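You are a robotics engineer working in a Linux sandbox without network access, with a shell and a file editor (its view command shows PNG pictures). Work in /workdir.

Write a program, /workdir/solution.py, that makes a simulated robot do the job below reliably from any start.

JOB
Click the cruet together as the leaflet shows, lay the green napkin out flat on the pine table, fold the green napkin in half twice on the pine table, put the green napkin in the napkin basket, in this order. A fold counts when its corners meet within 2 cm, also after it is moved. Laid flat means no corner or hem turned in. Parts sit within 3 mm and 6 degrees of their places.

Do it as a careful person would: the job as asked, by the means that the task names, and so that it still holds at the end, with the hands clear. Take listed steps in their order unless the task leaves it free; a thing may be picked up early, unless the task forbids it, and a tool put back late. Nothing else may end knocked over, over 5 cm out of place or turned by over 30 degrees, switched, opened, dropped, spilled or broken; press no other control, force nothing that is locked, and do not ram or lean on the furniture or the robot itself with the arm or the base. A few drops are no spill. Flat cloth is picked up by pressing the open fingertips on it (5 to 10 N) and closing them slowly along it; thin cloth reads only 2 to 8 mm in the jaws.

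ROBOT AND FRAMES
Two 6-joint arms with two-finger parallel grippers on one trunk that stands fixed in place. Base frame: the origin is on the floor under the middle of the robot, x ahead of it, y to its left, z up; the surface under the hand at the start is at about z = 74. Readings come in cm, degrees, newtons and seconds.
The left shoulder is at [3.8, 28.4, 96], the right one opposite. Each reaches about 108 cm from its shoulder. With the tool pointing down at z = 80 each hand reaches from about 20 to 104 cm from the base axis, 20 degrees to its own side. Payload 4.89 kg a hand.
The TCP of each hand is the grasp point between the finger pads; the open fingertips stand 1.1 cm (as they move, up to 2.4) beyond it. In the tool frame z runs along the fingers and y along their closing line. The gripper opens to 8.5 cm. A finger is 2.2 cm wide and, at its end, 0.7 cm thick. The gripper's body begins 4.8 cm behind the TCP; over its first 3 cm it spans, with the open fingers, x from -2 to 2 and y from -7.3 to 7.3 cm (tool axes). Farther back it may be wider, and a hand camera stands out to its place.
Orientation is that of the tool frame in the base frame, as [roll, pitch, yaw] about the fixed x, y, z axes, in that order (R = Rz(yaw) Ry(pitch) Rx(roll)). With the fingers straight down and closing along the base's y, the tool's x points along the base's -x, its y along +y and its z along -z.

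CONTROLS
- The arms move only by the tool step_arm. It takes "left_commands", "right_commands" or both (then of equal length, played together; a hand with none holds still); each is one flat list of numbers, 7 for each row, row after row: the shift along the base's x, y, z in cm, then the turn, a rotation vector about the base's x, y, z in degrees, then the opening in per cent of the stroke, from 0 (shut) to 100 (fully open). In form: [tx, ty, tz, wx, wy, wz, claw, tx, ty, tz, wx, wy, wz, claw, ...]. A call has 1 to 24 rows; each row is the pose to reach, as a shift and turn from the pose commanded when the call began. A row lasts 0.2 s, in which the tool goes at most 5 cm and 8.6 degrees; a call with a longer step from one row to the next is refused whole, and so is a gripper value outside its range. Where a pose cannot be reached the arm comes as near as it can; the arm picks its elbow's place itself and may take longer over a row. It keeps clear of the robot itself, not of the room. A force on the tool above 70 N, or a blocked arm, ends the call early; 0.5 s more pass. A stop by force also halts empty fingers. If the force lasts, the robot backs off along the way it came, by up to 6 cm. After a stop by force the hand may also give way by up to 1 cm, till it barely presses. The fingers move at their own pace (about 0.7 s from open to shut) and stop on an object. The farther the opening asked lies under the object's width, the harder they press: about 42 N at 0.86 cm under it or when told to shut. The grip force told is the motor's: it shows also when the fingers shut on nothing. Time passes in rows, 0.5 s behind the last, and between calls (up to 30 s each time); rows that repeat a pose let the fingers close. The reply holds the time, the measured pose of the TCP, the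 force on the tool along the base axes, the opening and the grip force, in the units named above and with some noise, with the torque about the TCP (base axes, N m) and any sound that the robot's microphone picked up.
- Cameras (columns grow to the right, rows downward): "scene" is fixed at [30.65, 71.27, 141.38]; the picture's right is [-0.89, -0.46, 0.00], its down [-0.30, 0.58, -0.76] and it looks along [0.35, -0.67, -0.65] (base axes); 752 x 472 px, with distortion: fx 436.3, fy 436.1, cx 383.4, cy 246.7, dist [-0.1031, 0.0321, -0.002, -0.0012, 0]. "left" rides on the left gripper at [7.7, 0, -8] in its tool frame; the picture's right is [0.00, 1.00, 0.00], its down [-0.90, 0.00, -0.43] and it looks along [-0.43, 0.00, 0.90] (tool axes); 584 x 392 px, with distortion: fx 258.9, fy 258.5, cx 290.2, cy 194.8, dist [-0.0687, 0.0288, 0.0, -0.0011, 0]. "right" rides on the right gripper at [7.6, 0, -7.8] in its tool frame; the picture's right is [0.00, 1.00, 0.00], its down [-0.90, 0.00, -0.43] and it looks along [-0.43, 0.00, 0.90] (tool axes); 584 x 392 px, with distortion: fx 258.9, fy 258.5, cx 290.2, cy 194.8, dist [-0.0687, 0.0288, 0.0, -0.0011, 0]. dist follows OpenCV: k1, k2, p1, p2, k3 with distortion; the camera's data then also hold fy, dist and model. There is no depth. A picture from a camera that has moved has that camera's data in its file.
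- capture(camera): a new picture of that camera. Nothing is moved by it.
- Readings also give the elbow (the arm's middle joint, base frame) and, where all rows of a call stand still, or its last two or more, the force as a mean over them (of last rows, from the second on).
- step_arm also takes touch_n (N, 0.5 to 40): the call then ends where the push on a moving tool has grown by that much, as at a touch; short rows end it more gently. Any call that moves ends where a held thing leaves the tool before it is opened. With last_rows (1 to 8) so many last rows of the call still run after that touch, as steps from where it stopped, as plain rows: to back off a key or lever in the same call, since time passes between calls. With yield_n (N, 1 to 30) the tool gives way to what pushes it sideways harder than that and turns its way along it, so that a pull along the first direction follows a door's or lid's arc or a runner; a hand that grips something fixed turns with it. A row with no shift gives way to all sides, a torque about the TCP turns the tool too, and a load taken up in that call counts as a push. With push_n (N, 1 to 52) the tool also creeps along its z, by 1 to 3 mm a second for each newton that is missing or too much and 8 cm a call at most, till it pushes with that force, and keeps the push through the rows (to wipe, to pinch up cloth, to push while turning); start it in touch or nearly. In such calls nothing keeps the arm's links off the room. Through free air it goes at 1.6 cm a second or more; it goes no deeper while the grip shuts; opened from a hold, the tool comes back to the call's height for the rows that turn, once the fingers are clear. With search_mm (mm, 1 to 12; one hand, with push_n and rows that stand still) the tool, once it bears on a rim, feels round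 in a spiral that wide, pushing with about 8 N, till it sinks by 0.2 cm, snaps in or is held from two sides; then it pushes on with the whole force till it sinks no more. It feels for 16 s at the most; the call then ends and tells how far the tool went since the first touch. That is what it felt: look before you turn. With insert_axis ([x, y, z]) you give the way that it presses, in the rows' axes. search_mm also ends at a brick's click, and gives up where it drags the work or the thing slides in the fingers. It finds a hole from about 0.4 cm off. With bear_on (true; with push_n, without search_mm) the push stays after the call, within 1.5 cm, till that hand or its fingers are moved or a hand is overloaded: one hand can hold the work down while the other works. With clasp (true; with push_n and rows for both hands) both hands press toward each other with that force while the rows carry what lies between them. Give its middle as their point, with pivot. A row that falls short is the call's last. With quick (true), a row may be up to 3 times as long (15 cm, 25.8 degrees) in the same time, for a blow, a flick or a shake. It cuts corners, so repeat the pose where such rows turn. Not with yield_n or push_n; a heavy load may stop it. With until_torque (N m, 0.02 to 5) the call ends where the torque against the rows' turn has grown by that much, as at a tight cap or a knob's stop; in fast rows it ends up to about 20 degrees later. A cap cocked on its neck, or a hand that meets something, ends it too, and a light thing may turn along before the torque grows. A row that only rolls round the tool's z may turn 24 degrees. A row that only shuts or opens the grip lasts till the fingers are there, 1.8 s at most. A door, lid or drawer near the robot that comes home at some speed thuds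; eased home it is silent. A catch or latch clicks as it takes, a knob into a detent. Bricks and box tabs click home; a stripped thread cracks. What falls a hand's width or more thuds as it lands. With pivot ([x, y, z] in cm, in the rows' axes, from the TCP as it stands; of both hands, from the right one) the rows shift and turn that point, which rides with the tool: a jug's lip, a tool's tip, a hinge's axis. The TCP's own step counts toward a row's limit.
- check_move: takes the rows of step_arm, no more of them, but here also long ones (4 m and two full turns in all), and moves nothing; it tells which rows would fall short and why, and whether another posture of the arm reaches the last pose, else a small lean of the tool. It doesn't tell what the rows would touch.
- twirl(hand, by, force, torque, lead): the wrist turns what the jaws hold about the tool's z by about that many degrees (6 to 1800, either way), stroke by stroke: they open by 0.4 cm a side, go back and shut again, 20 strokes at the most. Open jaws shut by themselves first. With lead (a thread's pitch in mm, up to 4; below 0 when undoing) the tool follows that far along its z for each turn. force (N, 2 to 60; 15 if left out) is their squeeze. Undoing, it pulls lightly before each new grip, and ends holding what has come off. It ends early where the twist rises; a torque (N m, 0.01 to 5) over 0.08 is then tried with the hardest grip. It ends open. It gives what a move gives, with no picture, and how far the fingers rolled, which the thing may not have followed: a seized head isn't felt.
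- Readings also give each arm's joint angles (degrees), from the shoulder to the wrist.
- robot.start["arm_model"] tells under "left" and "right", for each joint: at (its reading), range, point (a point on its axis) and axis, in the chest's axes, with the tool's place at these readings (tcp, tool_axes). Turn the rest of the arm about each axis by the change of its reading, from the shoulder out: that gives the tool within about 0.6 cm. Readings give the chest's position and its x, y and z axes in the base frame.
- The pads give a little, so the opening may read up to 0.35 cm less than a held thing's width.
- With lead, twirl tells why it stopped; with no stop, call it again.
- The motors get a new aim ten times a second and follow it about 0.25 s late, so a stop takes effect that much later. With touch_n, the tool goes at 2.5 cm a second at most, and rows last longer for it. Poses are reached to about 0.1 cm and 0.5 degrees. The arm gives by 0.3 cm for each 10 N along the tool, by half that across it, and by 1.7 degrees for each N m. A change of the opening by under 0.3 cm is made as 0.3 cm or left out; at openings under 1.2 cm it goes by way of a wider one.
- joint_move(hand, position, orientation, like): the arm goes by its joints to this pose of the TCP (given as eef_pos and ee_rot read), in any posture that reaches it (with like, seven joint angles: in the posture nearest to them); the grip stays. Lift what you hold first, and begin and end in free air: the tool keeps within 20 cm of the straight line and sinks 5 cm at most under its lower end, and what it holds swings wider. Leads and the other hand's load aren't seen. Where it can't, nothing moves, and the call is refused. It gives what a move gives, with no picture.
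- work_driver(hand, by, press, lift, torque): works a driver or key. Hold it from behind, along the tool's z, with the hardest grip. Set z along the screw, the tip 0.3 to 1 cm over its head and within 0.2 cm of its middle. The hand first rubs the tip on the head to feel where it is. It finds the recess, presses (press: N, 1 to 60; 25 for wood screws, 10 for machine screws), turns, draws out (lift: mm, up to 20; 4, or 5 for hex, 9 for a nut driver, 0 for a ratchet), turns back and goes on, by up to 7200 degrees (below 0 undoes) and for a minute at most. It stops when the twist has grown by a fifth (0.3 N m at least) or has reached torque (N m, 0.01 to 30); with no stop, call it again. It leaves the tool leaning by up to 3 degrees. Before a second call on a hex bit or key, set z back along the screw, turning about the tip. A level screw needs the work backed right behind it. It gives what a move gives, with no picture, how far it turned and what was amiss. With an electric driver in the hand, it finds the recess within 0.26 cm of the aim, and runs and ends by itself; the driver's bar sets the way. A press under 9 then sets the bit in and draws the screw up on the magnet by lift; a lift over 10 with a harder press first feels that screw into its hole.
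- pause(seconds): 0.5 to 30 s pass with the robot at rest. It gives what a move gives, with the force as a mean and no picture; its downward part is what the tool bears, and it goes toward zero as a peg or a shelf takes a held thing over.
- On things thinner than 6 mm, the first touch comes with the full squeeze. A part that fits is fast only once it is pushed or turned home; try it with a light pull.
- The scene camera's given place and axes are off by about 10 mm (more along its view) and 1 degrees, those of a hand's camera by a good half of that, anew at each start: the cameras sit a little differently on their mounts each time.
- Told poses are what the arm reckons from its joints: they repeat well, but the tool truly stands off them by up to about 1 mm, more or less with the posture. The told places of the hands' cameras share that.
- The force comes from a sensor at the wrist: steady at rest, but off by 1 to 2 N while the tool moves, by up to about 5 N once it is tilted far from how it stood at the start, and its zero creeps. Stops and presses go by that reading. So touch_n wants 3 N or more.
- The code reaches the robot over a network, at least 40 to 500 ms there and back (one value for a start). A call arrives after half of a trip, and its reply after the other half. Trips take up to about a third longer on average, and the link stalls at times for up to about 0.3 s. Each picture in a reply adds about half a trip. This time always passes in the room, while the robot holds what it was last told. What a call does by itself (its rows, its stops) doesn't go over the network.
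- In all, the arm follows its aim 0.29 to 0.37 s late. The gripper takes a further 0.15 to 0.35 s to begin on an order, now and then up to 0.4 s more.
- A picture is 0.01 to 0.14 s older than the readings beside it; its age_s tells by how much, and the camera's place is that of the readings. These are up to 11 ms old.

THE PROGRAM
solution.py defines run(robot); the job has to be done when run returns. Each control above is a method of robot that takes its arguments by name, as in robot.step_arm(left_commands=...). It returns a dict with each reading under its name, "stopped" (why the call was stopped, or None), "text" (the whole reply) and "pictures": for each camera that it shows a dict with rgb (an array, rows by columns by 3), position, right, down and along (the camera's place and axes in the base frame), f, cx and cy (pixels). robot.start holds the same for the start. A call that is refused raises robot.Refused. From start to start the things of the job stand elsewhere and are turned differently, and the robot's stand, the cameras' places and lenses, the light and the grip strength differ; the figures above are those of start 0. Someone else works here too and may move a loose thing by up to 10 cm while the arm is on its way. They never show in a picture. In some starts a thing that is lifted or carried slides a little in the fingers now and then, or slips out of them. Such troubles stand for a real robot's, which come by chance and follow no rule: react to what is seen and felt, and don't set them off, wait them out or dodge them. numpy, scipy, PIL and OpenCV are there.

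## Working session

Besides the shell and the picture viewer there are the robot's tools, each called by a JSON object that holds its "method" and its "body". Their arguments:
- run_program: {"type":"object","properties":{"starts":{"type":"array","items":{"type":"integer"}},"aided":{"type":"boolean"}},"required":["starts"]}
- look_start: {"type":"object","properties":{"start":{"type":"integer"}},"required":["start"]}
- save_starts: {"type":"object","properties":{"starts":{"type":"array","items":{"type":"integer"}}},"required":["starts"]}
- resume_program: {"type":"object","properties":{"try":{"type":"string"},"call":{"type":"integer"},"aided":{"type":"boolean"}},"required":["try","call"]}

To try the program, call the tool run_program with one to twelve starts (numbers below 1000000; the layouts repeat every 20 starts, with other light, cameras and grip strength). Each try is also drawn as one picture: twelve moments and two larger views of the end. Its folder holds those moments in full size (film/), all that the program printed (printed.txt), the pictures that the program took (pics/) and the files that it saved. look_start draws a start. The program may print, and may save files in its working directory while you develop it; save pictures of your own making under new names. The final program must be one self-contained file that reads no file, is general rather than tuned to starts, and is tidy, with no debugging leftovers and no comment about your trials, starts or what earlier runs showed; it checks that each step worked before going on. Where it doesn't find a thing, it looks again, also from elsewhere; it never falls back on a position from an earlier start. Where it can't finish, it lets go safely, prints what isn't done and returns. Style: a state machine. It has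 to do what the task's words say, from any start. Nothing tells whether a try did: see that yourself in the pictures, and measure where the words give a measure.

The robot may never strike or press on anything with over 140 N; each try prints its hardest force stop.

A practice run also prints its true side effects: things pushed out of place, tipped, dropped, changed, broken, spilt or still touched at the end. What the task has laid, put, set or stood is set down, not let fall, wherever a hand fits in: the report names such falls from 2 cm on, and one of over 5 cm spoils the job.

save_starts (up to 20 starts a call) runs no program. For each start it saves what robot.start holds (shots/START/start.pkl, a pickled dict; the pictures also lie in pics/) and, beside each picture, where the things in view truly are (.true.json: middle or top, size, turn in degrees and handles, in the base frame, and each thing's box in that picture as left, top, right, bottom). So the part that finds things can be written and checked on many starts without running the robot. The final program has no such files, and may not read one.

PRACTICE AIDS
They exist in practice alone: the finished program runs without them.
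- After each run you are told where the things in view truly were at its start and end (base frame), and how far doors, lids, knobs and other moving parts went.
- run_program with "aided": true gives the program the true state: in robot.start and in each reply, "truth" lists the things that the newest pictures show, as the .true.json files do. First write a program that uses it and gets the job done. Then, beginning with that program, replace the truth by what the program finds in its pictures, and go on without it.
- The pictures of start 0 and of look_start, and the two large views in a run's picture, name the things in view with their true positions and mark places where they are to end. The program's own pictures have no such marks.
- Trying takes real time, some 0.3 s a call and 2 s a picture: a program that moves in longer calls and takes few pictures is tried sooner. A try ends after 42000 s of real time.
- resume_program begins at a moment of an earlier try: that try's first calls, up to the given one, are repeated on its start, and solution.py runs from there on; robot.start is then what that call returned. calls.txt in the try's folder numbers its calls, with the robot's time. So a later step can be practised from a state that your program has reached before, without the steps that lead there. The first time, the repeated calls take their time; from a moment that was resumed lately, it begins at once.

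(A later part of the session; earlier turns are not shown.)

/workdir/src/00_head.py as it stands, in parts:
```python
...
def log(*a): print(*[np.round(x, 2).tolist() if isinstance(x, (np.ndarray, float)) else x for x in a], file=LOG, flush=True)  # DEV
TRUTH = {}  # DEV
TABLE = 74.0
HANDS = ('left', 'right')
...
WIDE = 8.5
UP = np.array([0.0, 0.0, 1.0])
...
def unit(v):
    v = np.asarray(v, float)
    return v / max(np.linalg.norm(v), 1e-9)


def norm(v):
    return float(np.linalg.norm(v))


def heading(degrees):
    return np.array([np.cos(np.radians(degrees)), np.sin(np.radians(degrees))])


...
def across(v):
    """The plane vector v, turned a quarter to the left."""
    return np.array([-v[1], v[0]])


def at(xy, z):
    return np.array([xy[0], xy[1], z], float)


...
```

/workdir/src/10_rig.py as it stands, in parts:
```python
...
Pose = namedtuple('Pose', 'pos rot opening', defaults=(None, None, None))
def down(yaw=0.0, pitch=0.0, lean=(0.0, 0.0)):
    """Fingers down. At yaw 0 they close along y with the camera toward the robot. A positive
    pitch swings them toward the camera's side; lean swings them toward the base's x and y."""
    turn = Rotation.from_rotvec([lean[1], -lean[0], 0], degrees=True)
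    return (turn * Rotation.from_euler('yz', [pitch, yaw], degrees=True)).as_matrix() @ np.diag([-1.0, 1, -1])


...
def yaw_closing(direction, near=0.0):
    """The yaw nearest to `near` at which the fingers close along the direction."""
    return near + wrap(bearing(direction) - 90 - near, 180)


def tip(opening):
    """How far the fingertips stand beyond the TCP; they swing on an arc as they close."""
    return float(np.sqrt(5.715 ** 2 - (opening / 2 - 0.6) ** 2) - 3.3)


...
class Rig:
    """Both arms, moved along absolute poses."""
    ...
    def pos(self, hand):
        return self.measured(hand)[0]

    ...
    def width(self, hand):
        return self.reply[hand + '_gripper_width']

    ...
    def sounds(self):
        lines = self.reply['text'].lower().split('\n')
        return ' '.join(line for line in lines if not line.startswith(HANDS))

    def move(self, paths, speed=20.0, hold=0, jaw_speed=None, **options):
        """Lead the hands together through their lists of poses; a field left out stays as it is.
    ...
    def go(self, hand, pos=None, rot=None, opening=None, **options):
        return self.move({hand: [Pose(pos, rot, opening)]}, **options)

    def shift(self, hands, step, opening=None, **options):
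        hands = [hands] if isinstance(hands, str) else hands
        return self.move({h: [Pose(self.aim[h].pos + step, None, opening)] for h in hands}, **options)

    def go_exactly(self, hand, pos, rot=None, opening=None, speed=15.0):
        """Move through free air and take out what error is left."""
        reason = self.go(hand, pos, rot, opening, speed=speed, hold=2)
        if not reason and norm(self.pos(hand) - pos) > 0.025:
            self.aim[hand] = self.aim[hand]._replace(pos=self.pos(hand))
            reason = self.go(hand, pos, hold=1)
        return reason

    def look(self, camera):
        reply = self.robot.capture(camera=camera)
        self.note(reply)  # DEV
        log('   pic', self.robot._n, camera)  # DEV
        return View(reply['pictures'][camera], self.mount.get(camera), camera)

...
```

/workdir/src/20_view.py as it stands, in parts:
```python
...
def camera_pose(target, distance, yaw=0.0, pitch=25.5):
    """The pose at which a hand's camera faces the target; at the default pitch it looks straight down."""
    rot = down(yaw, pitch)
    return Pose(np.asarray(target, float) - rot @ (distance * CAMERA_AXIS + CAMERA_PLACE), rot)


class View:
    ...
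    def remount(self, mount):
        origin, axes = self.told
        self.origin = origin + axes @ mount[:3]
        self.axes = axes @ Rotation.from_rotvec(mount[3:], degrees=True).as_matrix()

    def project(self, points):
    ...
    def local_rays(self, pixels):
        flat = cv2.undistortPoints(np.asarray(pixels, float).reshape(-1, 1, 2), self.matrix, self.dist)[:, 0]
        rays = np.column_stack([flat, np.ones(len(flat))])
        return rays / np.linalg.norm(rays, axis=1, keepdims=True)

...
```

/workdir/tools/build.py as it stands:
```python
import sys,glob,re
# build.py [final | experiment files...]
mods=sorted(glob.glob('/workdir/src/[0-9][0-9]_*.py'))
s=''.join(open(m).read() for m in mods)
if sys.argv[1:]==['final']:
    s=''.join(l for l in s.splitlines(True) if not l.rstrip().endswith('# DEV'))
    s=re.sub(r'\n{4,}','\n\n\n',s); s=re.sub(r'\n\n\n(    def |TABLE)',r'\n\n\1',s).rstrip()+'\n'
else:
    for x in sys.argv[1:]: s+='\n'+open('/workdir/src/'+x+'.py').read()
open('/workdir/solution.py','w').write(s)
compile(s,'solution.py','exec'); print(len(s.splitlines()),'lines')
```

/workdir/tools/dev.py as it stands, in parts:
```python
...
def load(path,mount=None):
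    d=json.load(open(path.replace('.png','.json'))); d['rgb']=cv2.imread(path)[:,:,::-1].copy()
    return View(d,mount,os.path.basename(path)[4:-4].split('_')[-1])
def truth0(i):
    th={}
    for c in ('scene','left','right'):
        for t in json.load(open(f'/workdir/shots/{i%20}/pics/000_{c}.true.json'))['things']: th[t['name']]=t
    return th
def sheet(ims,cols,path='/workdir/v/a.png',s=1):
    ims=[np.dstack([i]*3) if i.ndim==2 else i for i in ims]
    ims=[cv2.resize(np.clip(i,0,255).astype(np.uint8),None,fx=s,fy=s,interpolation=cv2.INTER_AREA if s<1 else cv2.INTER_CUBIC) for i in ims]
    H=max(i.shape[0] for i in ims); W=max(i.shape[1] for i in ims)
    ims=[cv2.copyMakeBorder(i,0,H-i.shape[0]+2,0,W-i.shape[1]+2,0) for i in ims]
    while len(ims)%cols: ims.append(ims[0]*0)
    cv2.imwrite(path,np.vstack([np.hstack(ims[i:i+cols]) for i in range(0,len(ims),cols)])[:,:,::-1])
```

View /workdir/v/a.png

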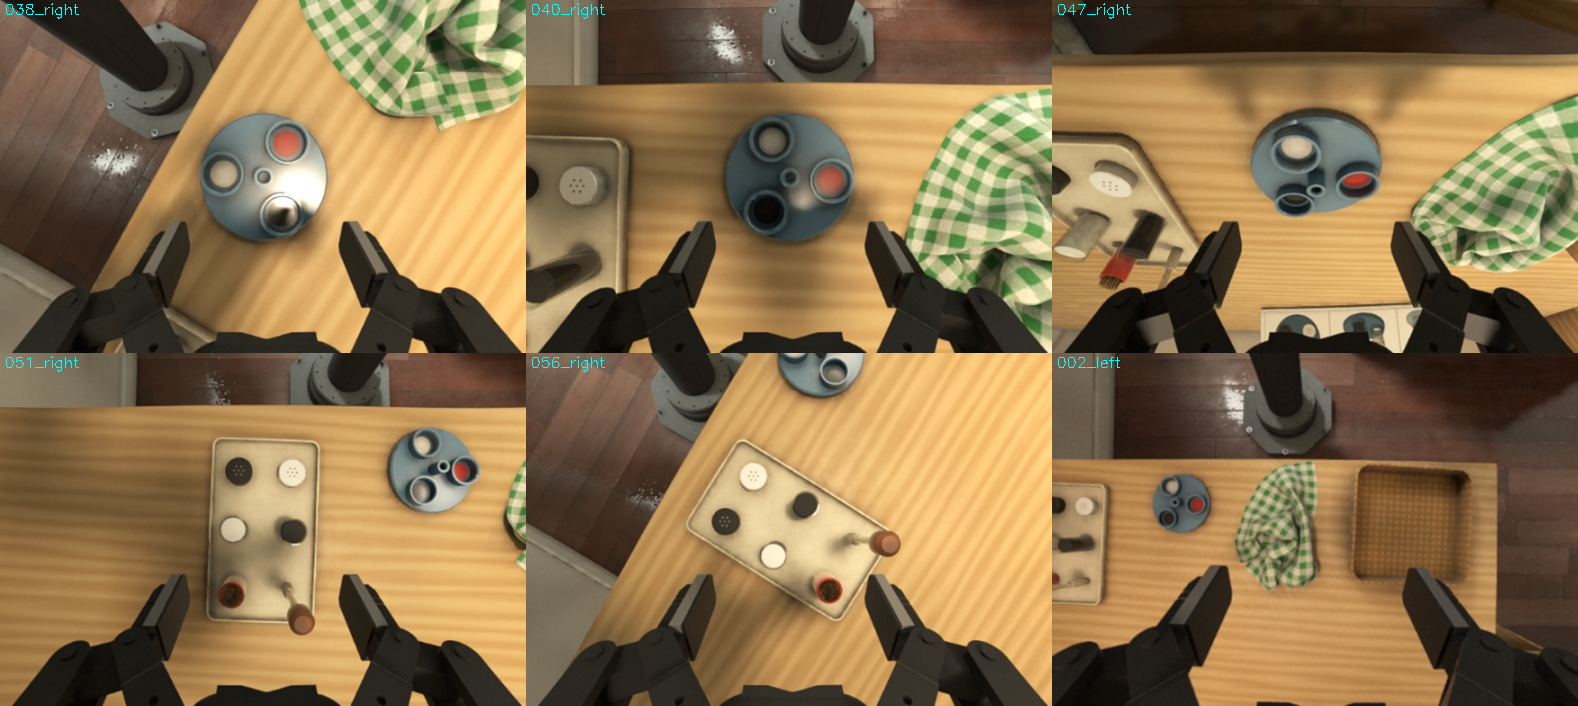

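```bash
cd /workdir && cat > tools/t_cal.py <<'EOF'
exec(open('/workdir/tools/dev.py').read())
import itertools,time
def feats(v):
    g=cv2.cvtColor(v.rgb,cv2.COLOR_RGB2GRAY)
    mask=np.full(g.shape,255,np.uint8); 
    mask[235:,140:215]=0; mask[235:,365:445]=0; mask[300:]=0
    k,d=cv2.SIFT_create(nfeatures=1500,contrastThreshold=0.015).detectAndCompute(g,mask)
    return v.local_rays([p.pt for p in k]),d
def gaps(oa,ra,ob,rb):
    n=np.cross(ra,rb); s=np.linalg.norm(n,axis=-1); n=n/s[...,None]
    gap=((ob-oa)*n).sum(-1)
    ta=(np.cross(ob-oa,rb)*n).sum(-1)/s
    return gap,oa+ta[...,None]*ra,ta
def calibrate(views):
    F=[feats(v) for v in views]; ties=[]
    for i,j in itertools.combinations(range(len(views)),2):
        m=cv2.BFMatcher().knnMatch(F[i][1],F[j][1],k=2)
        m=np.array([(a.queryIdx,a.trainIdx) for a,b in m if a.distance<0.8*b.distance]).reshape(-1,2)
        a,b=F[i][0][m[:,0]],F[j][0][m[:,1]]
        g,p,t=gaps(views[i].origin,a@views[i].axes.T,views[j].origin,b@views[j].axes.T)
        ok=(abs(g)<2.5)&(p[:,2]>68)&(p[:,2]<90)&(t>5)
        ties.append((i,j,a[ok],b[ok]))
    def res(x):
        for v in views: v.remount(x)
        out=[]
        for i,j,a,b in ties:
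            g,p,t=gaps(views[i].origin,a@views[i].axes.T,views[j].origin,b@views[j].axes.T); out.append(g/np.maximum(t,10)*260)
        return np.concatenate(out+[x/np.array([.6]*3+[.6]*3)*0.3])
    x=np.zeros(6)
    for sc in (4,1.5,0.5):
        s=least_squares(res,x,loss='cauchy',f_scale=sc); x=s.x
    r=res(x); J=s.jac
    return x,len(r),(abs(r)<1).sum(),np.sqrt(np.diag(np.linalg.inv(J.T@J)))*.5
if __name__=='__main__':
  np.set_printoptions(precision=2,suppress=True,linewidth=200)
  for st in (0,8,9,10):
    for h in HANDS:
        fs=sorted(glob.glob(f'runs/009_start{st}/pics/*_{h}.png'))
        for name,sel in (('cal',fs[2:8]),('half1',fs[2:5]),('half2',fs[5:8]))+((('rest',fs[8:]),) if h=='right' else ()):
            t0=time.time(); print(st,h,name,*calibrate([load(f) for f in sel]),round(time.time()-t0,1))
EOF
python3 tools/t_cal.py
```

```text
0 left cal [-0.21  0.54  0.37  0.39 -0.08 -0.66] 1170 938 [0.02 0.03 0.21 0.06 0.05 0.15] 1.4
0 left half1 [-0.12  0.41  0.2   0.16 -0.21 -1.47] 361 314 [0.06 0.07 1.06 0.13 0.13 0.51] 0.5
0 left half2 [-0.25  0.51  0.17  0.28 -0.03 -0.97] 204 159 [0.09 0.08 0.34 0.17 0.18 0.5 ] 0.4
0 right cal [-0.14 -0.3  -1.28 -0.03 -0.07  0.04] 805 620 [0.03 0.04 0.33 0.08 0.06 0.19] 1.2
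0 right half1 [-0.07 -0.22 -0.04  0.12 -0.2  -0.07] 111 72 [0.2  0.19 1.   0.35 0.37 0.37] 0.4
0 right half2 [-0.1  -0.06 -1.94  0.4  -0.18  0.27] 261 206 [0.11 0.13 0.7  0.25 0.22 0.54] 0.5
0 right rest [-0.02 -0.15 -1.78  0.19 -0.38  0.1 ] 795 512 [0.02 0.01 0.06 0.01 0.04 0.04] 1.8
8 left cal [ 0.1  -0.54  0.03 -0.52  0.02 -0.39] 1689 1357 [0.02 0.03 0.18 0.05 0.04 0.12] 1.2
8 left half1 [ 0.01 -0.45  0.29 -0.38  0.17 -0.34] 475 408 [0.05 0.06 1.12 0.12 0.1  0.27] 0.4
8 left half2 [ 0.16 -0.48  0.19 -0.4  -0.08 -0.03] 274 210 [0.08 0.07 0.3  0.13 0.16 0.39] 0.4
8 right cal [ 0.1  -0.06  0.35 -0.07  0.5  -0.52] 1512 1224 [0.02 0.03 0.15 0.06 0.03 0.09] 1.2
8 right half1 [ 0.14 -0.19  0.02 -0.33  0.41 -0.91] 282 221 [0.1  0.1  1.   0.19 0.18 0.23] 0.4
8 right half2 [ 0.17  0.03 -0.56  0.08  0.29  0.28] 346 291 [0.12 0.11 0.44 0.21 0.24 0.62] 0.5
8 right rest [ 0.13 -0.15 -0.37 -0.14  0.38 -0.03] 884 426 [0.02 0.01 0.04 0.03 0.03 0.03] 1.7
9 left cal [-0.3  -0.18 -0.5   0.04 -0.5   0.18] 969 748 [0.03 0.04 0.25 0.07 0.06 0.18] 1.2
9 left half1 [-0.33 -0.03  0.05  0.33 -0.41  0.38] 311 263 [0.07 0.07 1.   0.14 0.14 0.45] 0.4
9 left half2 [-0.22 -0.07  0.54  0.31 -0.51 -0.14] 187 131 [0.12 0.08 0.41 0.18 0.24 0.57] 0.4
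9 right cal [-0.35 -0.21 -0.21 -0.48 -0.41 -0.14] 642 425 [0.03 0.04 0.26 0.09 0.05 0.2 ] 1.2
9 right half1 [-0.58  0.75  0.13  1.4  -0.02  1.4 ] 88 54 [0.22 0.18 1.02 0.31 0.39 0.33] 0.5
9 right half2 [-0.18 -0.24  0.02 -0.53 -0.76  0.78] 155 96 [0.21 0.17 0.57 0.34 0.44 0.91] 0.5
9 right rest [-0.24 -0.26 -0.04 -0.5  -0.56 -0.09] 612 326 [0.06 0.03 0.08 0.07 0.11 0.05] 1.8
10 left cal [ 0.3  -0.22  0.63  0.69  0.68 -0.49] 1182 885 [0.02 0.03 0.2  0.05 0.04 0.13] 0.8
10 left half1 [ 0.28 -0.15  4.19  0.78  0.67 -0.25] 360 285 [0.06 0.05 1.99 0.12 0.14 0.26] 0.3
10 left half2 [ 0.47 -0.21  0.39  0.68  0.33  0.37] 211 151 [0.08 0.06 0.34 0.12 0.17 0.44] 0.3
10 right cal [-0.21  0.7   0.14  0.34 -0.49  0.19] 729 583 [0.03 0.04 0.24 0.07 0.07 0.17] 0.7
10 right half1 [-0.39  0.07 -0.03 -1.   -0.06 -1.79] 88 62 [0.14 0.33 1.   0.66 0.28 0.9 ] 0.4
10 right half2 [-0.25  0.69 -0.05  0.32 -0.42  0.03] 191 153 [0.13 0.14 0.55 0.27 0.28 0.62] 0.4
10 right rest [-0.18  0.63  0.58  0.3  -0.53  0.3 ] 461 241 [0.03 0.03 0.06 0.07 0.05 0.04] 1.3
```

```bash
cd /workdir && cat > tools/t_cal2.py <<'EOF'
exec(open('/workdir/tools/t_cal.py').read().split("if __name__")[0])
def ties_of(views):
    F=[feats(v) for v in views]; ties=[]
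    for i,j in itertools.combinations(range(len(views)),2):
        m=cv2.BFMatcher().knnMatch(F[i][1],F[j][1],k=2)
        m=np.array([(a.queryIdx,a.trainIdx) for a,b in m if a.distance<0.8*b.distance]).reshape(-1,2)
        a,b=F[i][0][m[:,0]],F[j][0][m[:,1]]
        g,p,t=gaps(views[i].origin,a@views[i].axes.T,views[j].origin,b@views[j].axes.T)
        ok=(abs(g)<2.5)&(p[:,2]>68)&(p[:,2]<90)&(t>5)
        ties.append((i,j,a[ok],b[ok]))
    return ties
np.set_printoptions(precision=2,suppress=True,linewidth=200)
ims=[]
for st in (0,8,9,10):
    h='right'
    fs=sorted(glob.glob(f'runs/009_start{st}/pics/*_{h}.png'))[1:]
    V=[load(f) for f in fs]
    x,n,k,sd=calibrate(V); print(st,x,n,k,sd)
    for v in V: v.remount(np.zeros(6))
    T=ties_of(V)
    for v in V: v.remount(x)
    P=[]
    for i,j,a,b in T:
        ra,rb=a@V[i].axes.T,b@V[j].axes.T
        g,p,t=gaps(V[i].origin,ra,V[j].origin,rb)
        ang=np.linalg.norm(np.cross(ra,rb),axis=1)
        P.append(p[(abs(g)/t*260<0.7)&(ang>0.25)])
    P=np.vstack(P); print(np.histogram(P[:,2],np.arange(73,78.1,.2))[0])
    im=np.full((500,700,3),255,np.uint8)
    for p in P: cv2.circle(im,(int(350-(p[1]+15)*8),int(500-(p[0]-30)*8)),2,(255,0,0) if abs(p[2]-74)<.2 else (0,0,255) if p[2]>74 else (0,160,0),-1)
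    ims.append(im)
sheet(ims,2)
EOF
python3 tools/t_cal2.py
```

```text
0 [-0.16 -0.28 -1.51 -0.03 -0.03 -0.03] 3103 2171 [0.01 0.01 0.01 0.02 0.01 0.01]
[  2   3   4  44 287 238  97  52  57  56  57  34  37  26  40  30  30  22  15  21  23  16  17  48  40]
8 [ 0.13 -0.   -0.31  0.05  0.42  0.05] 4068 2669 [0.01 0.   0.01 0.   0.01 0.01]
[  2   4  14  24 144 496 228 105  81  52  38  41  51  24  27  15  28  12   7  16  10  12  15  20  11]
9 [-0.34 -0.26  0.2  -0.6  -0.41 -0.24] 2314 1358 [0.01 0.01 0.02 0.02 0.02 0.02]
[  2   2   8  15  93 121  93  41  47  46  36  18  35  31  19  22  12   9   7  13  15  14  12  17  20]
10 [-0.19  0.65  0.52  0.29 -0.53  0.34] 2029 1307 [0.01 0.01 0.02 0.02 0.02 0.02]
[  2   0   3   6  35 194 106  74  54  47  18  33  27  30  31  17  23   6   6   8  13  13  10  17  21]
```

View /workdir/v/a.png

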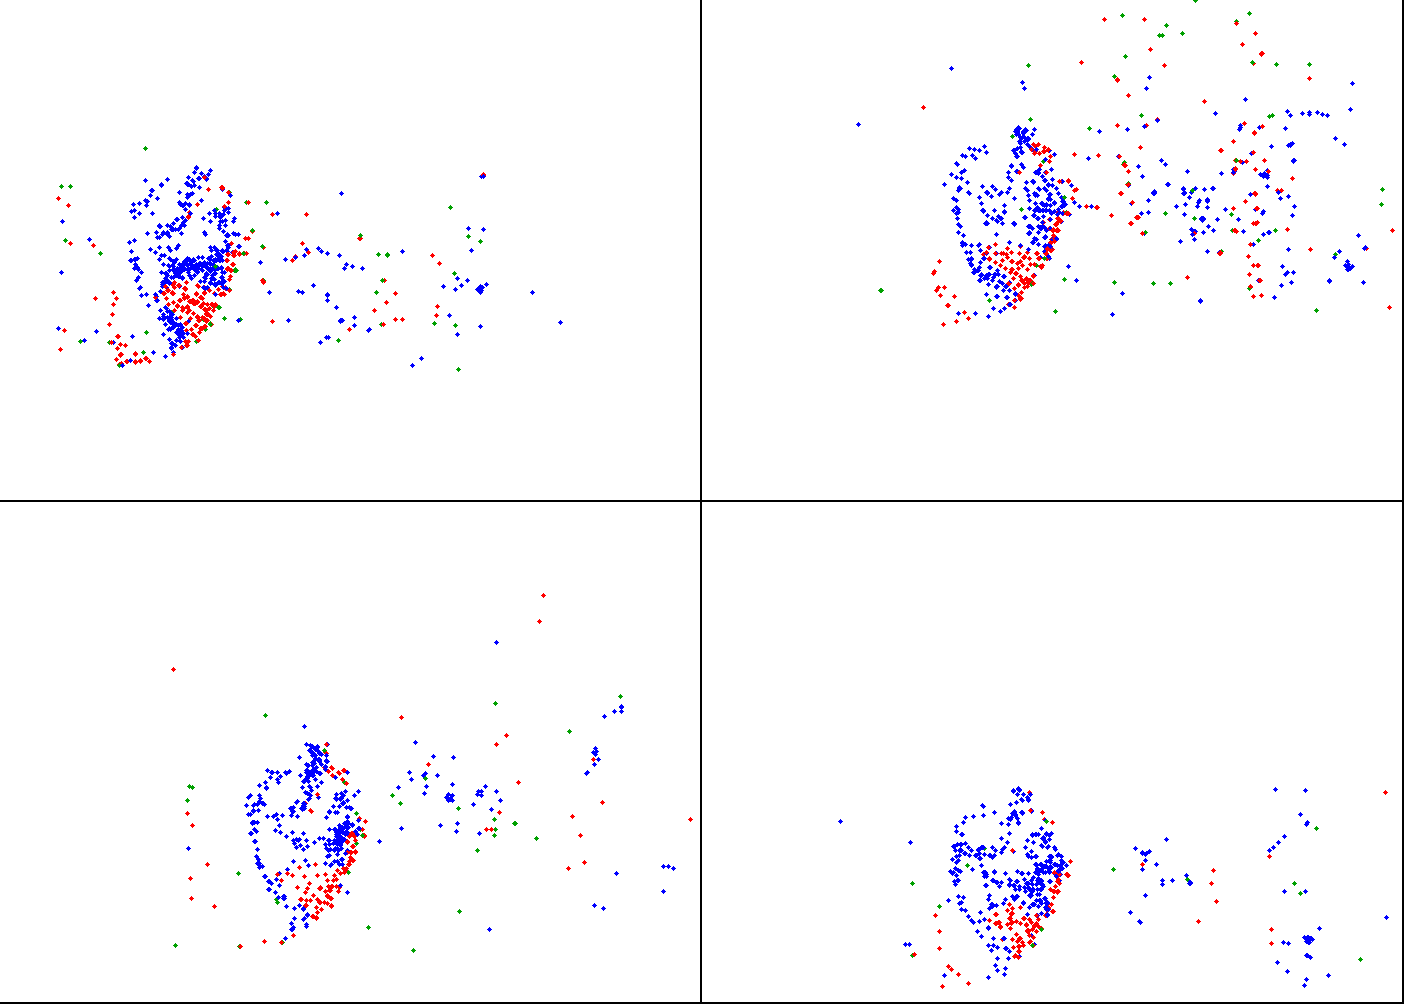

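```bash
cd /workdir
cat > tools/t3.py <<'EOF'
exec(open('/workdir/tools/dev.py').read())
M={0:[-0.16,-0.28,-1.51,-0.03,-0.03,-0.03],8:[0.13,0,-0.31,0.05,0.42,0.05],9:[-0.34,-0.26,0.2,-0.6,-0.41,-0.24],10:[-0.19,0.65,0.52,0.29,-0.53,0.34]}
def top(v,c,z,half,res):
    a=np.arange(-half,half+1e-6,res); X,Y=np.meshgrid(c[0]-a,c[1]-a,indexing='ij')
    px=v.project(np.stack([X,Y,np.full_like(X,z)],-1)).astype(np.float32)
    return cv2.remap(v.rgb,px[...,0],px[...,1],cv2.INTER_CUBIC)
if __name__=='__main__':
  ims=[]
  for st in M:
    fs=sorted(glob.glob(f'runs/009_start{st}/pics/*_right.png'))[8:13]
    c=truth0(st)['cruet stand']['centre']
    for f in fs:
        im=top(load(f,np.array(M[st])),c,76.3,7,0.05); cv2.drawMarker(im,(140,140),(255,255,0),0,10); ims.append(im)
  sheet(ims,5)
EOF
python3 tools/t3.py
```

```text
(no output)
```

View /workdir/v/a.png

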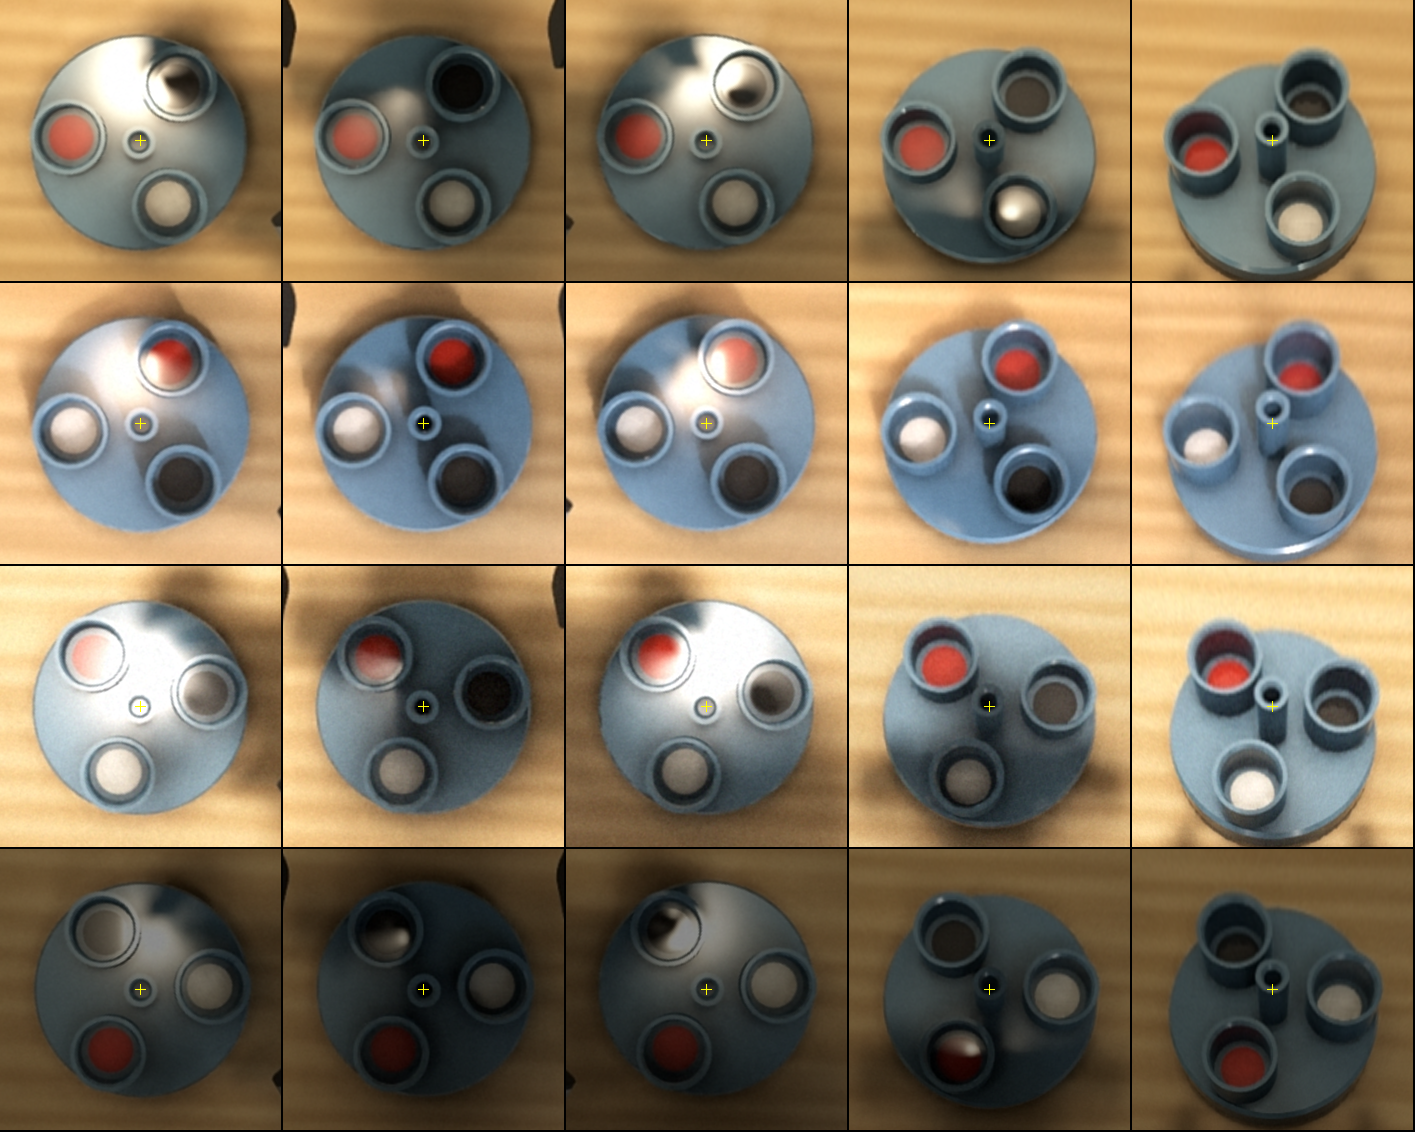

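```bash
cd /workdir && cat > tools/t4.py <<'EOF'
exec(open('/workdir/tools/t3.py').read().split("if __name__")[0])
from scipy.optimize import minimize
np.set_printoptions(precision=2,suppress=True,linewidth=200)
def samp(v,im,P):
    px=v.project(P); return ndimage.map_coordinates(im,[px[...,1],px[...,0]],order=1,mode='nearest')
A=np.linspace(0,2*np.pi,48,endpoint=False); C=np.stack([np.cos(A),np.sin(A),0*A],-1)
for st in M:
    fs=sorted(glob.glob(f'runs/009_start{st}/pics/*_right.png'))[8:13]
    V=[load(f,np.array(M[st])) for f in fs]; L=[cv2.GaussianBlur(np.log(v.rgb.astype(np.float32)+10),(0,0),.7) for v in V]
    t=truth0(st)['cruet stand']; c=np.array(t['centre'])
    def sc(p,kind):
        s=0
        for v,l in zip(V,L):
            if kind=='disc': cs=[np.array([p[0],p[1],p[2]])]; r=p[3]; im=l[...,0]-l[...,2]
            elif kind=='tube': cs=[np.array([p[0],p[1],p[2]])]; r=p[3]; im=l[...,2]
            else: cs=[at(p[:2]+p[4]*heading(p[5]*30+120*k),p[2]) for k in range(3)]; r=p[3]; im=l[...,2]
            for cc in cs:
                d=samp(v,im,cc+(r+.06)*C)-samp(v,im,cc+(r-.06)*C)
                s+=np.tanh(d/.3*(-1 if kind=='outer' else 1)).mean()
        return -s
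    print(st,c,t['yaw'])
    for kind,p0 in (('inner',[c[0],c[1],76.5,1.55,3.6,(t['yaw']+90)/30]),('outer',[c[0],c[1],76.5,1.85,3.6,(t['yaw']+90)/30]),('disc',[c[0],c[1],75.2,5.8]),('tube',[c[0],c[1],77,.45])):
        p0=np.array(p0); o=minimize(sc,p0,args=(kind,),method='Nelder-Mead',options=dict(initial_simplex=np.vstack([p0,p0+np.eye(len(p0))*.08]),xatol=.003,fatol=1e-4))
        x=o.x.copy(); x[:2]-=c[:2]; 
        if len(x)>5: x[5]=x[5]*30-90
        print('  ',kind,x,round(o.fun,2))
ims=[]
for st in M:
    fs=sorted(glob.glob(f'runs/009_start{st}/pics/*_right.png'))[13:16]
    for f in fs:
        v=load(f,np.array(M[st])); ims.append(v.rgb[30:330,130:450])
sheet(ims,4,s=1.4)
print({k:(v['centre'],v['size']) for k,v in truth0(0).items()})
EOF
python3 tools/t4.py
```

```text
0 [ 55.7 -12.3  75.5] -4.0
   inner [-0.09  0.05 76.12  1.59  3.54 -4.37] -10.24
   outer [-0.08  0.04 76.19  1.9   3.6  -4.49] -7.76
   disc [-0.11  0.04 74.9   5.78] -3.2
   tube [-0.12  0.07 76.84  0.48] -4.13
8 [ 68.4 -31.5  75.5] -114.0
   inner [  -0.06   -0.04   76.23    1.56    3.57 -114.32] -10.64
   outer [   0.01   -0.03   76.28    1.92    3.61 -114.45] -7.4
   disc [-0.   -0.04 74.98  5.8 ] -3.31
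   tube [-0.04 -0.04 76.93  0.47] -4.04
9 [ 55.4 -27.6  75.5] -48.0
   inner [ -0.04   0.04  76.19   1.59   3.52 -48.04] -9.72
   outer [ -0.03   0.04  76.22   1.91   3.61 -48.07] -6.93
   disc [-0.03  0.03 74.89  5.8 ] -3.1
   tube [-0.05  0.04 76.84  0.51] -3.76
10 [ 44.6 -28.7  75.5] 63.0
   inner [-0.03 -0.03 76.16  1.59  3.55 62.29] -10.34
   outer [-0.01 -0.03 76.25  1.91  3.61 62.68] -8.41
   disc [-0.02 -0.03 74.96  5.8 ] -3.54
   tube [-0.03 -0.03 76.86  0.48] -4.09Traceback (most recent call last):
  File "/workdir/tools/t4.py", line 33, in <module>
    print({k:(v['centre'],v['size']) for k,v in truth0(0).items()})
                          ~^^^^^^^^
KeyError: 'size'
```

View /workdir/v/a.png

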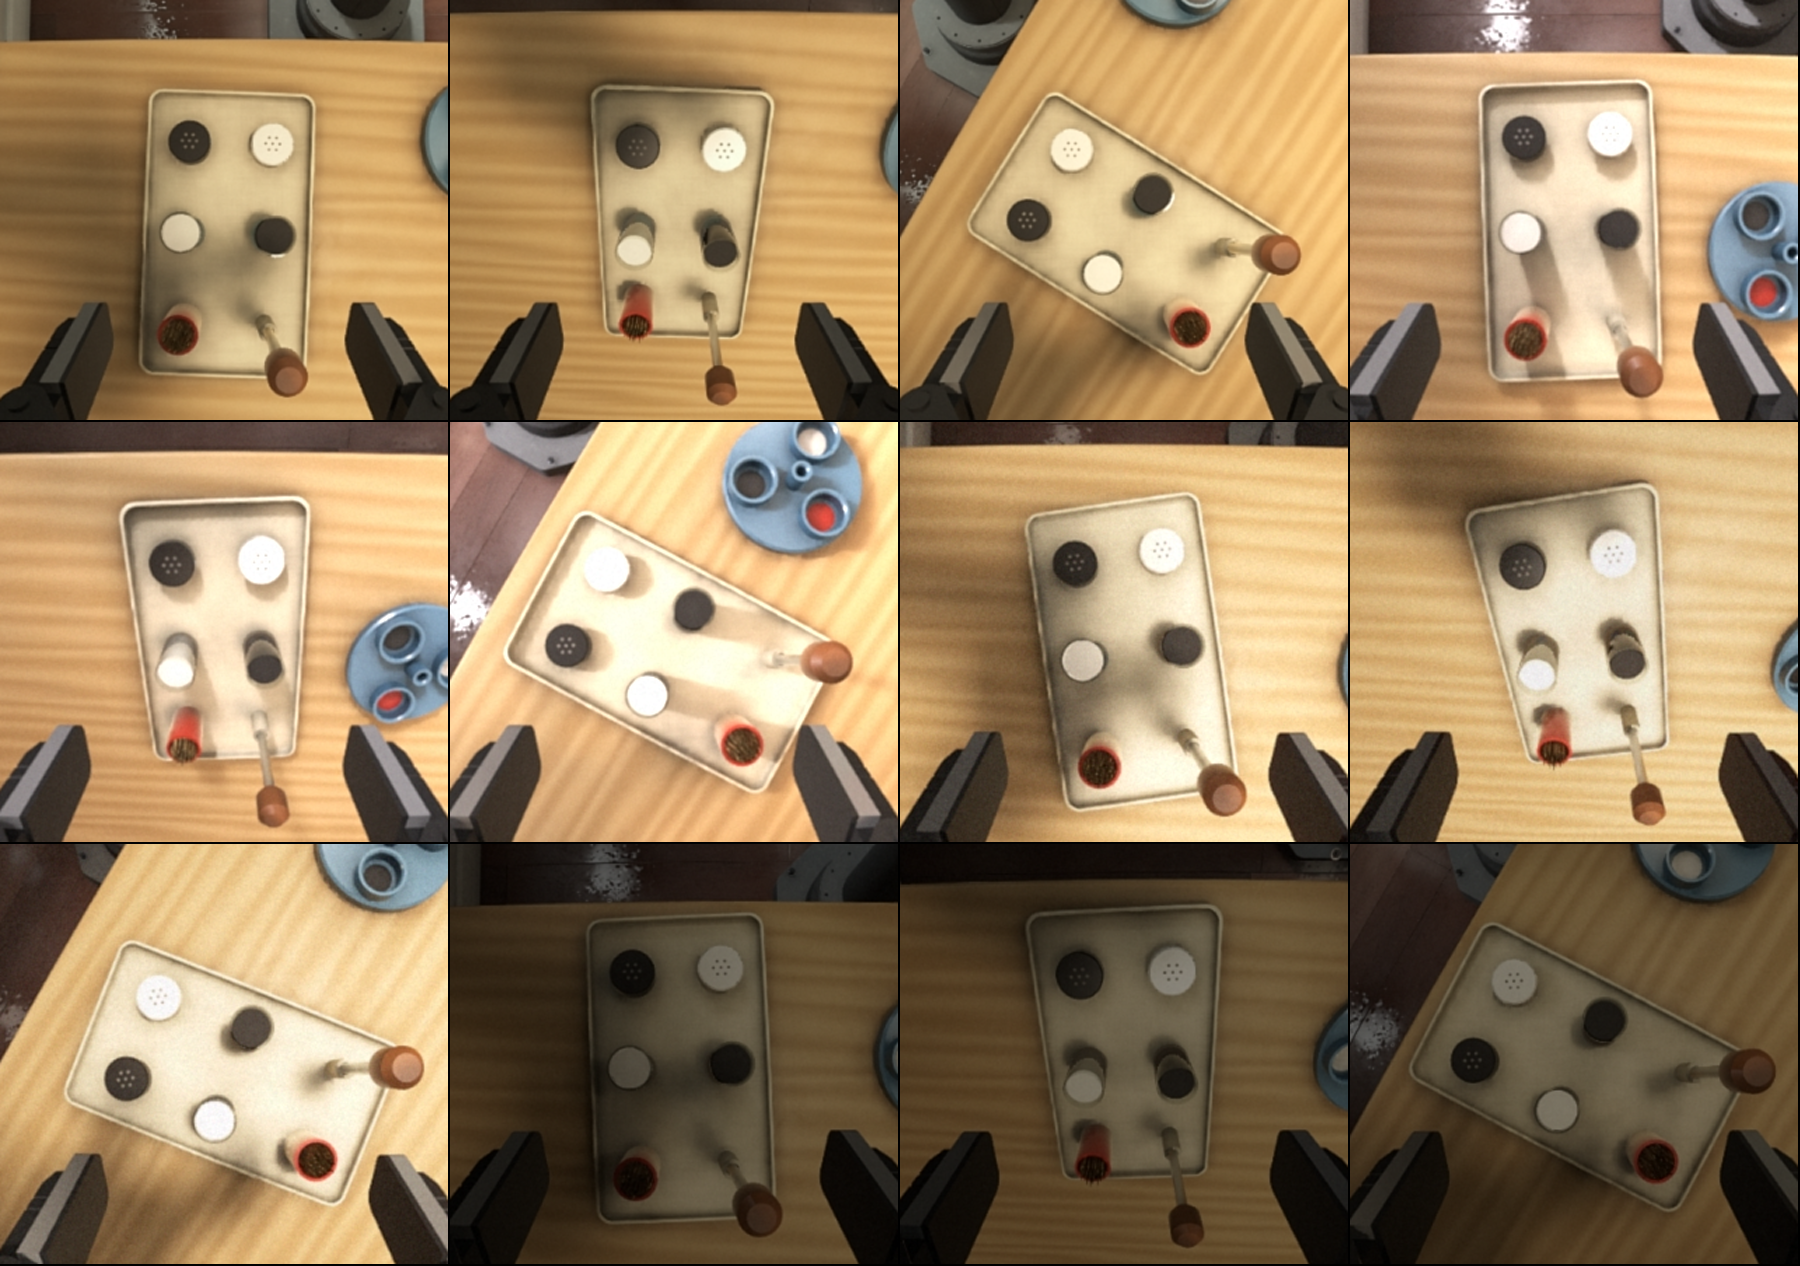

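```bash
cd /workdir
python3 - <<'EOF'
exec(open('/workdir/tools/dev.py').read())
for k,v in truth0(0).items(): print(k,{a:b for a,b in v.items() if a not in('name','box')} if 'napkin' not in k and 'table' not in k else '')
EOF
cat > src/x7.py <<'EOF'
def clearance(pos, yaw, opening, posts):
    half = opening / 2
    boxes = [(-1.1, 1.1, half + 0.8, -tip(opening)), (-1.4, 1.4, half + 2.2, 0.3), (-2.0, 2.0, max(half + 3.2, 6.3), 3.8),
             (-4.5, 4.5, 4.5, 6.5), (2.0, 10.5, 3.5, 5.0)]
    gap = 3.0
    for xy, radius, top in posts:
        x, y = down(yaw)[:2, :2].T @ (np.asarray(xy) - pos[:2])
        for x0, x1, y1, low in boxes:
            side = np.hypot(max(x0 - x, x - x1, 0), max(abs(y) - y1, 0)) - radius
            gap = min(gap, max(side, pos[2] + low - top))
    return gap

def run(robot):
    r=Rig(robot); T=TRUTH; h='right'
    r.move({'right':[camera_pose([60,-34,TABLE],46)._replace(opening=WIDE)],'left':[Pose([50,45,105],down())]},hold=1)
    r.look('right')
    S=lambda:(np.array(T['cruet stand']['centre'][:2]),T['cruet stand']['yaw']+90)
    s,y=S(); t=np.array(T['cruet tray']['centre'][:2]); goal=np.array([t[0]+2,t[1]-18])
    # move the stand by two rings
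    way=unit(heading(y)); mid=s-1.8*way; yaw=yaw_closing(across(way))
    z=75.35+tip(4.5)
    r.go(h,at(mid,92),down(yaw),5.4); r.go_exactly(h,at(mid,z+2)); log('in',r.go(h,at(mid,z),speed=2.5,touch_n=4))
    r.go(h,opening=0.0,hold=2); r.shift(h,UP*.6,speed=3,hold=3)
    off=mid-s
    res=r.move({h:[Pose(at(p+off,z+.6)) for p in ([s[0],s[1]],[t[0]+20,s[1]],[t[0]+20,goal[1]],goal)]},speed=15,hold=1)
    log('STANDMOVE',res)
    if not res: r.shift(h,-UP*.6,speed=2.5,touch_n=5)
    r.go(h,opening=5.4,hold=2); r.shift(h,UP*14)
    def see():
        r.move({h:[camera_pose(at((t+goal)/2,76),36)._replace(opening=WIDE)]},hold=1); r.look(h)
    see()
    names=['salt pot','pepper pot','white top','black top','pick holder','handle']
    full={n:[k for k in T if n in k][0] for n in names}; log(full)
    spec={'salt pot':(3,5,2.7,120,75.15,76.3),'pepper pot':(3,5,2.7,240,75.15,76.3),'white top':(3.5,1.4,.3,120,79.2,80.15),'black top':(3.5,1.4,.3,240,79.2,80.15),'pick holder':(3,5.5,3,0,75.15,76.3),'handle':(2.2,12,9.8,None,75.15,77)}
    for n in names:
        d,H,low,ang,seat,rim=spec[n]; p=np.array(T[full[n]]['centre'][:2]); s,y=S()
        posts=[(T[full[m]]['centre'][:2],spec[m][0]/2,T[full[m]]['centre'][2]+spec[m][1]/2+(1.5 if 'pick' in m else 0)) for m in names if m!=n]
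        tgt=s+(3.6*heading(y+ang) if ang is not None else 0)
        up=low+tip(d); g=at(p,74.4+up)
        best=lambda pos,w,ps:max(range(-90,91,10),key=lambda a:min(clearance(pos,a,w,ps),2)-abs(a)/200)
        ya=best(g,d+1.4,posts); ps=[q for q in posts if norm(q[0]-tgt)>1]; yb=best(at(tgt,seat+up),d+.8,ps)
        log('PART',n,ya,clearance(g,ya,d+1.4,posts),yb,clearance(at(tgt,seat+up),yb,d+.8,ps))
        r.go(h,at(p,94),down(ya),d+1.4); r.go_exactly(h,g+UP*2.5); r.go(h,g,speed=2.5,touch_n=4); r.go(h,opening=0.0,hold=2)
        zc=(83 if n!='handle' else 83)+up
        res=r.move({h:[Pose(at(p,zc)),Pose(at(tgt,zc),down(yb))]},speed=15)
        if res or r.width(h)<d-.6: log('LOST',n,res); r.shift(h,UP*8); see(); log(T[full[n]]); continue
        r.go_exactly(h,at(tgt,rim+.4+up)); 
        res=r.go(h,at(tgt,seat-.2+up),speed=1.5,touch_n=5); log(' touch bottom',r.pos(h)[2]-up,r.sounds())
        if r.pos(h)[2]-up>rim-.2:
            r.go(h,hold=5,push_n=25,search_mm=5); log(' search bottom',r.pos(h)[2]-up)
        for f in (20,35,50):
            r.go(h,hold=7,push_n=f); log(' push',f,'bottom',r.pos(h)[2]-up)
            if 'click' in r.sounds(): break
        r.shift(h,UP*0,hold=3); r.shift(h,UP*.3,hold=5); r.shift(h,-UP*.3,hold=2)
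        r.go(h,opening=d+.8,hold=2); r.shift(h,UP*8); see(); log(' NOW',T[full[n]],T['cruet stand'])
    s,y=S()
    for yaw,pitch,dd in((0,25.5,24),(0,-10,24),(-60,0,24)):
        r.move({h:[camera_pose(at(s,82),dd,yaw,pitch)]},hold=1); r.look(h)
EOF
python3 tools/build.py x7
```

```text
cruet stand {'centre': [55.7, -12.3, 75.5], 'size': [11.6, 11.6, 3.0], 'yaw': -4.0, 'tilt': 0, 'foot_top_z': [74.0, 77.0]}
cruet salt pot {'centre': [63.7, -38.4, 76.9], 'size': [3.0, 3.0, 5.0], 'yaw': -92.0, 'tilt': 0, 'foot_top_z': [74.4, 79.4]}
cruet pepper pot {'centre': [63.9, -31.6, 76.9], 'size': [3.0, 3.0, 5.0], 'yaw': -92.0, 'tilt': 0, 'foot_top_z': [74.4, 79.4]}
pick holder {'centre': [71.2, -38.7, 77.1], 'size': [3.0, 3.0, 5.5], 'yaw': -92.0, 'tilt': 0, 'foot_top_z': [74.4, 79.9]}
cruet handle {'centre': [71.4, -31.9, 80.4], 'size': [2.2, 2.2, 12.0], 'yaw': -92.0, 'tilt': 0, 'foot_top_z': [74.4, 86.4]}
white cruet top {'centre': [56.4, -31.3, 75.1], 'size': [3.5, 3.5, 1.4], 'yaw': -92.0, 'tilt': 0, 'foot_top_z': [74.4, 75.8]}
black cruet top {'centre': [56.2, -38.1, 75.1], 'size': [3.5, 3.5, 1.4], 'yaw': -92.0, 'tilt': 0, 'foot_top_z': [74.4, 75.8]}
green napkin 
pine table 
linen basket {'top': [59.5, 32.0, 74.5], 'size': [21.0, 21.0], 'yaw': -92.0}
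cruet tray {'centre': [63.8, -35.0, 75.7], 'size': [14.0, 24.0, 3.4], 'yaw': -92.0, 'tilt': 0, 'foot_top_z': [74.0, 77.4]}
napkin basket 
321 lines
```

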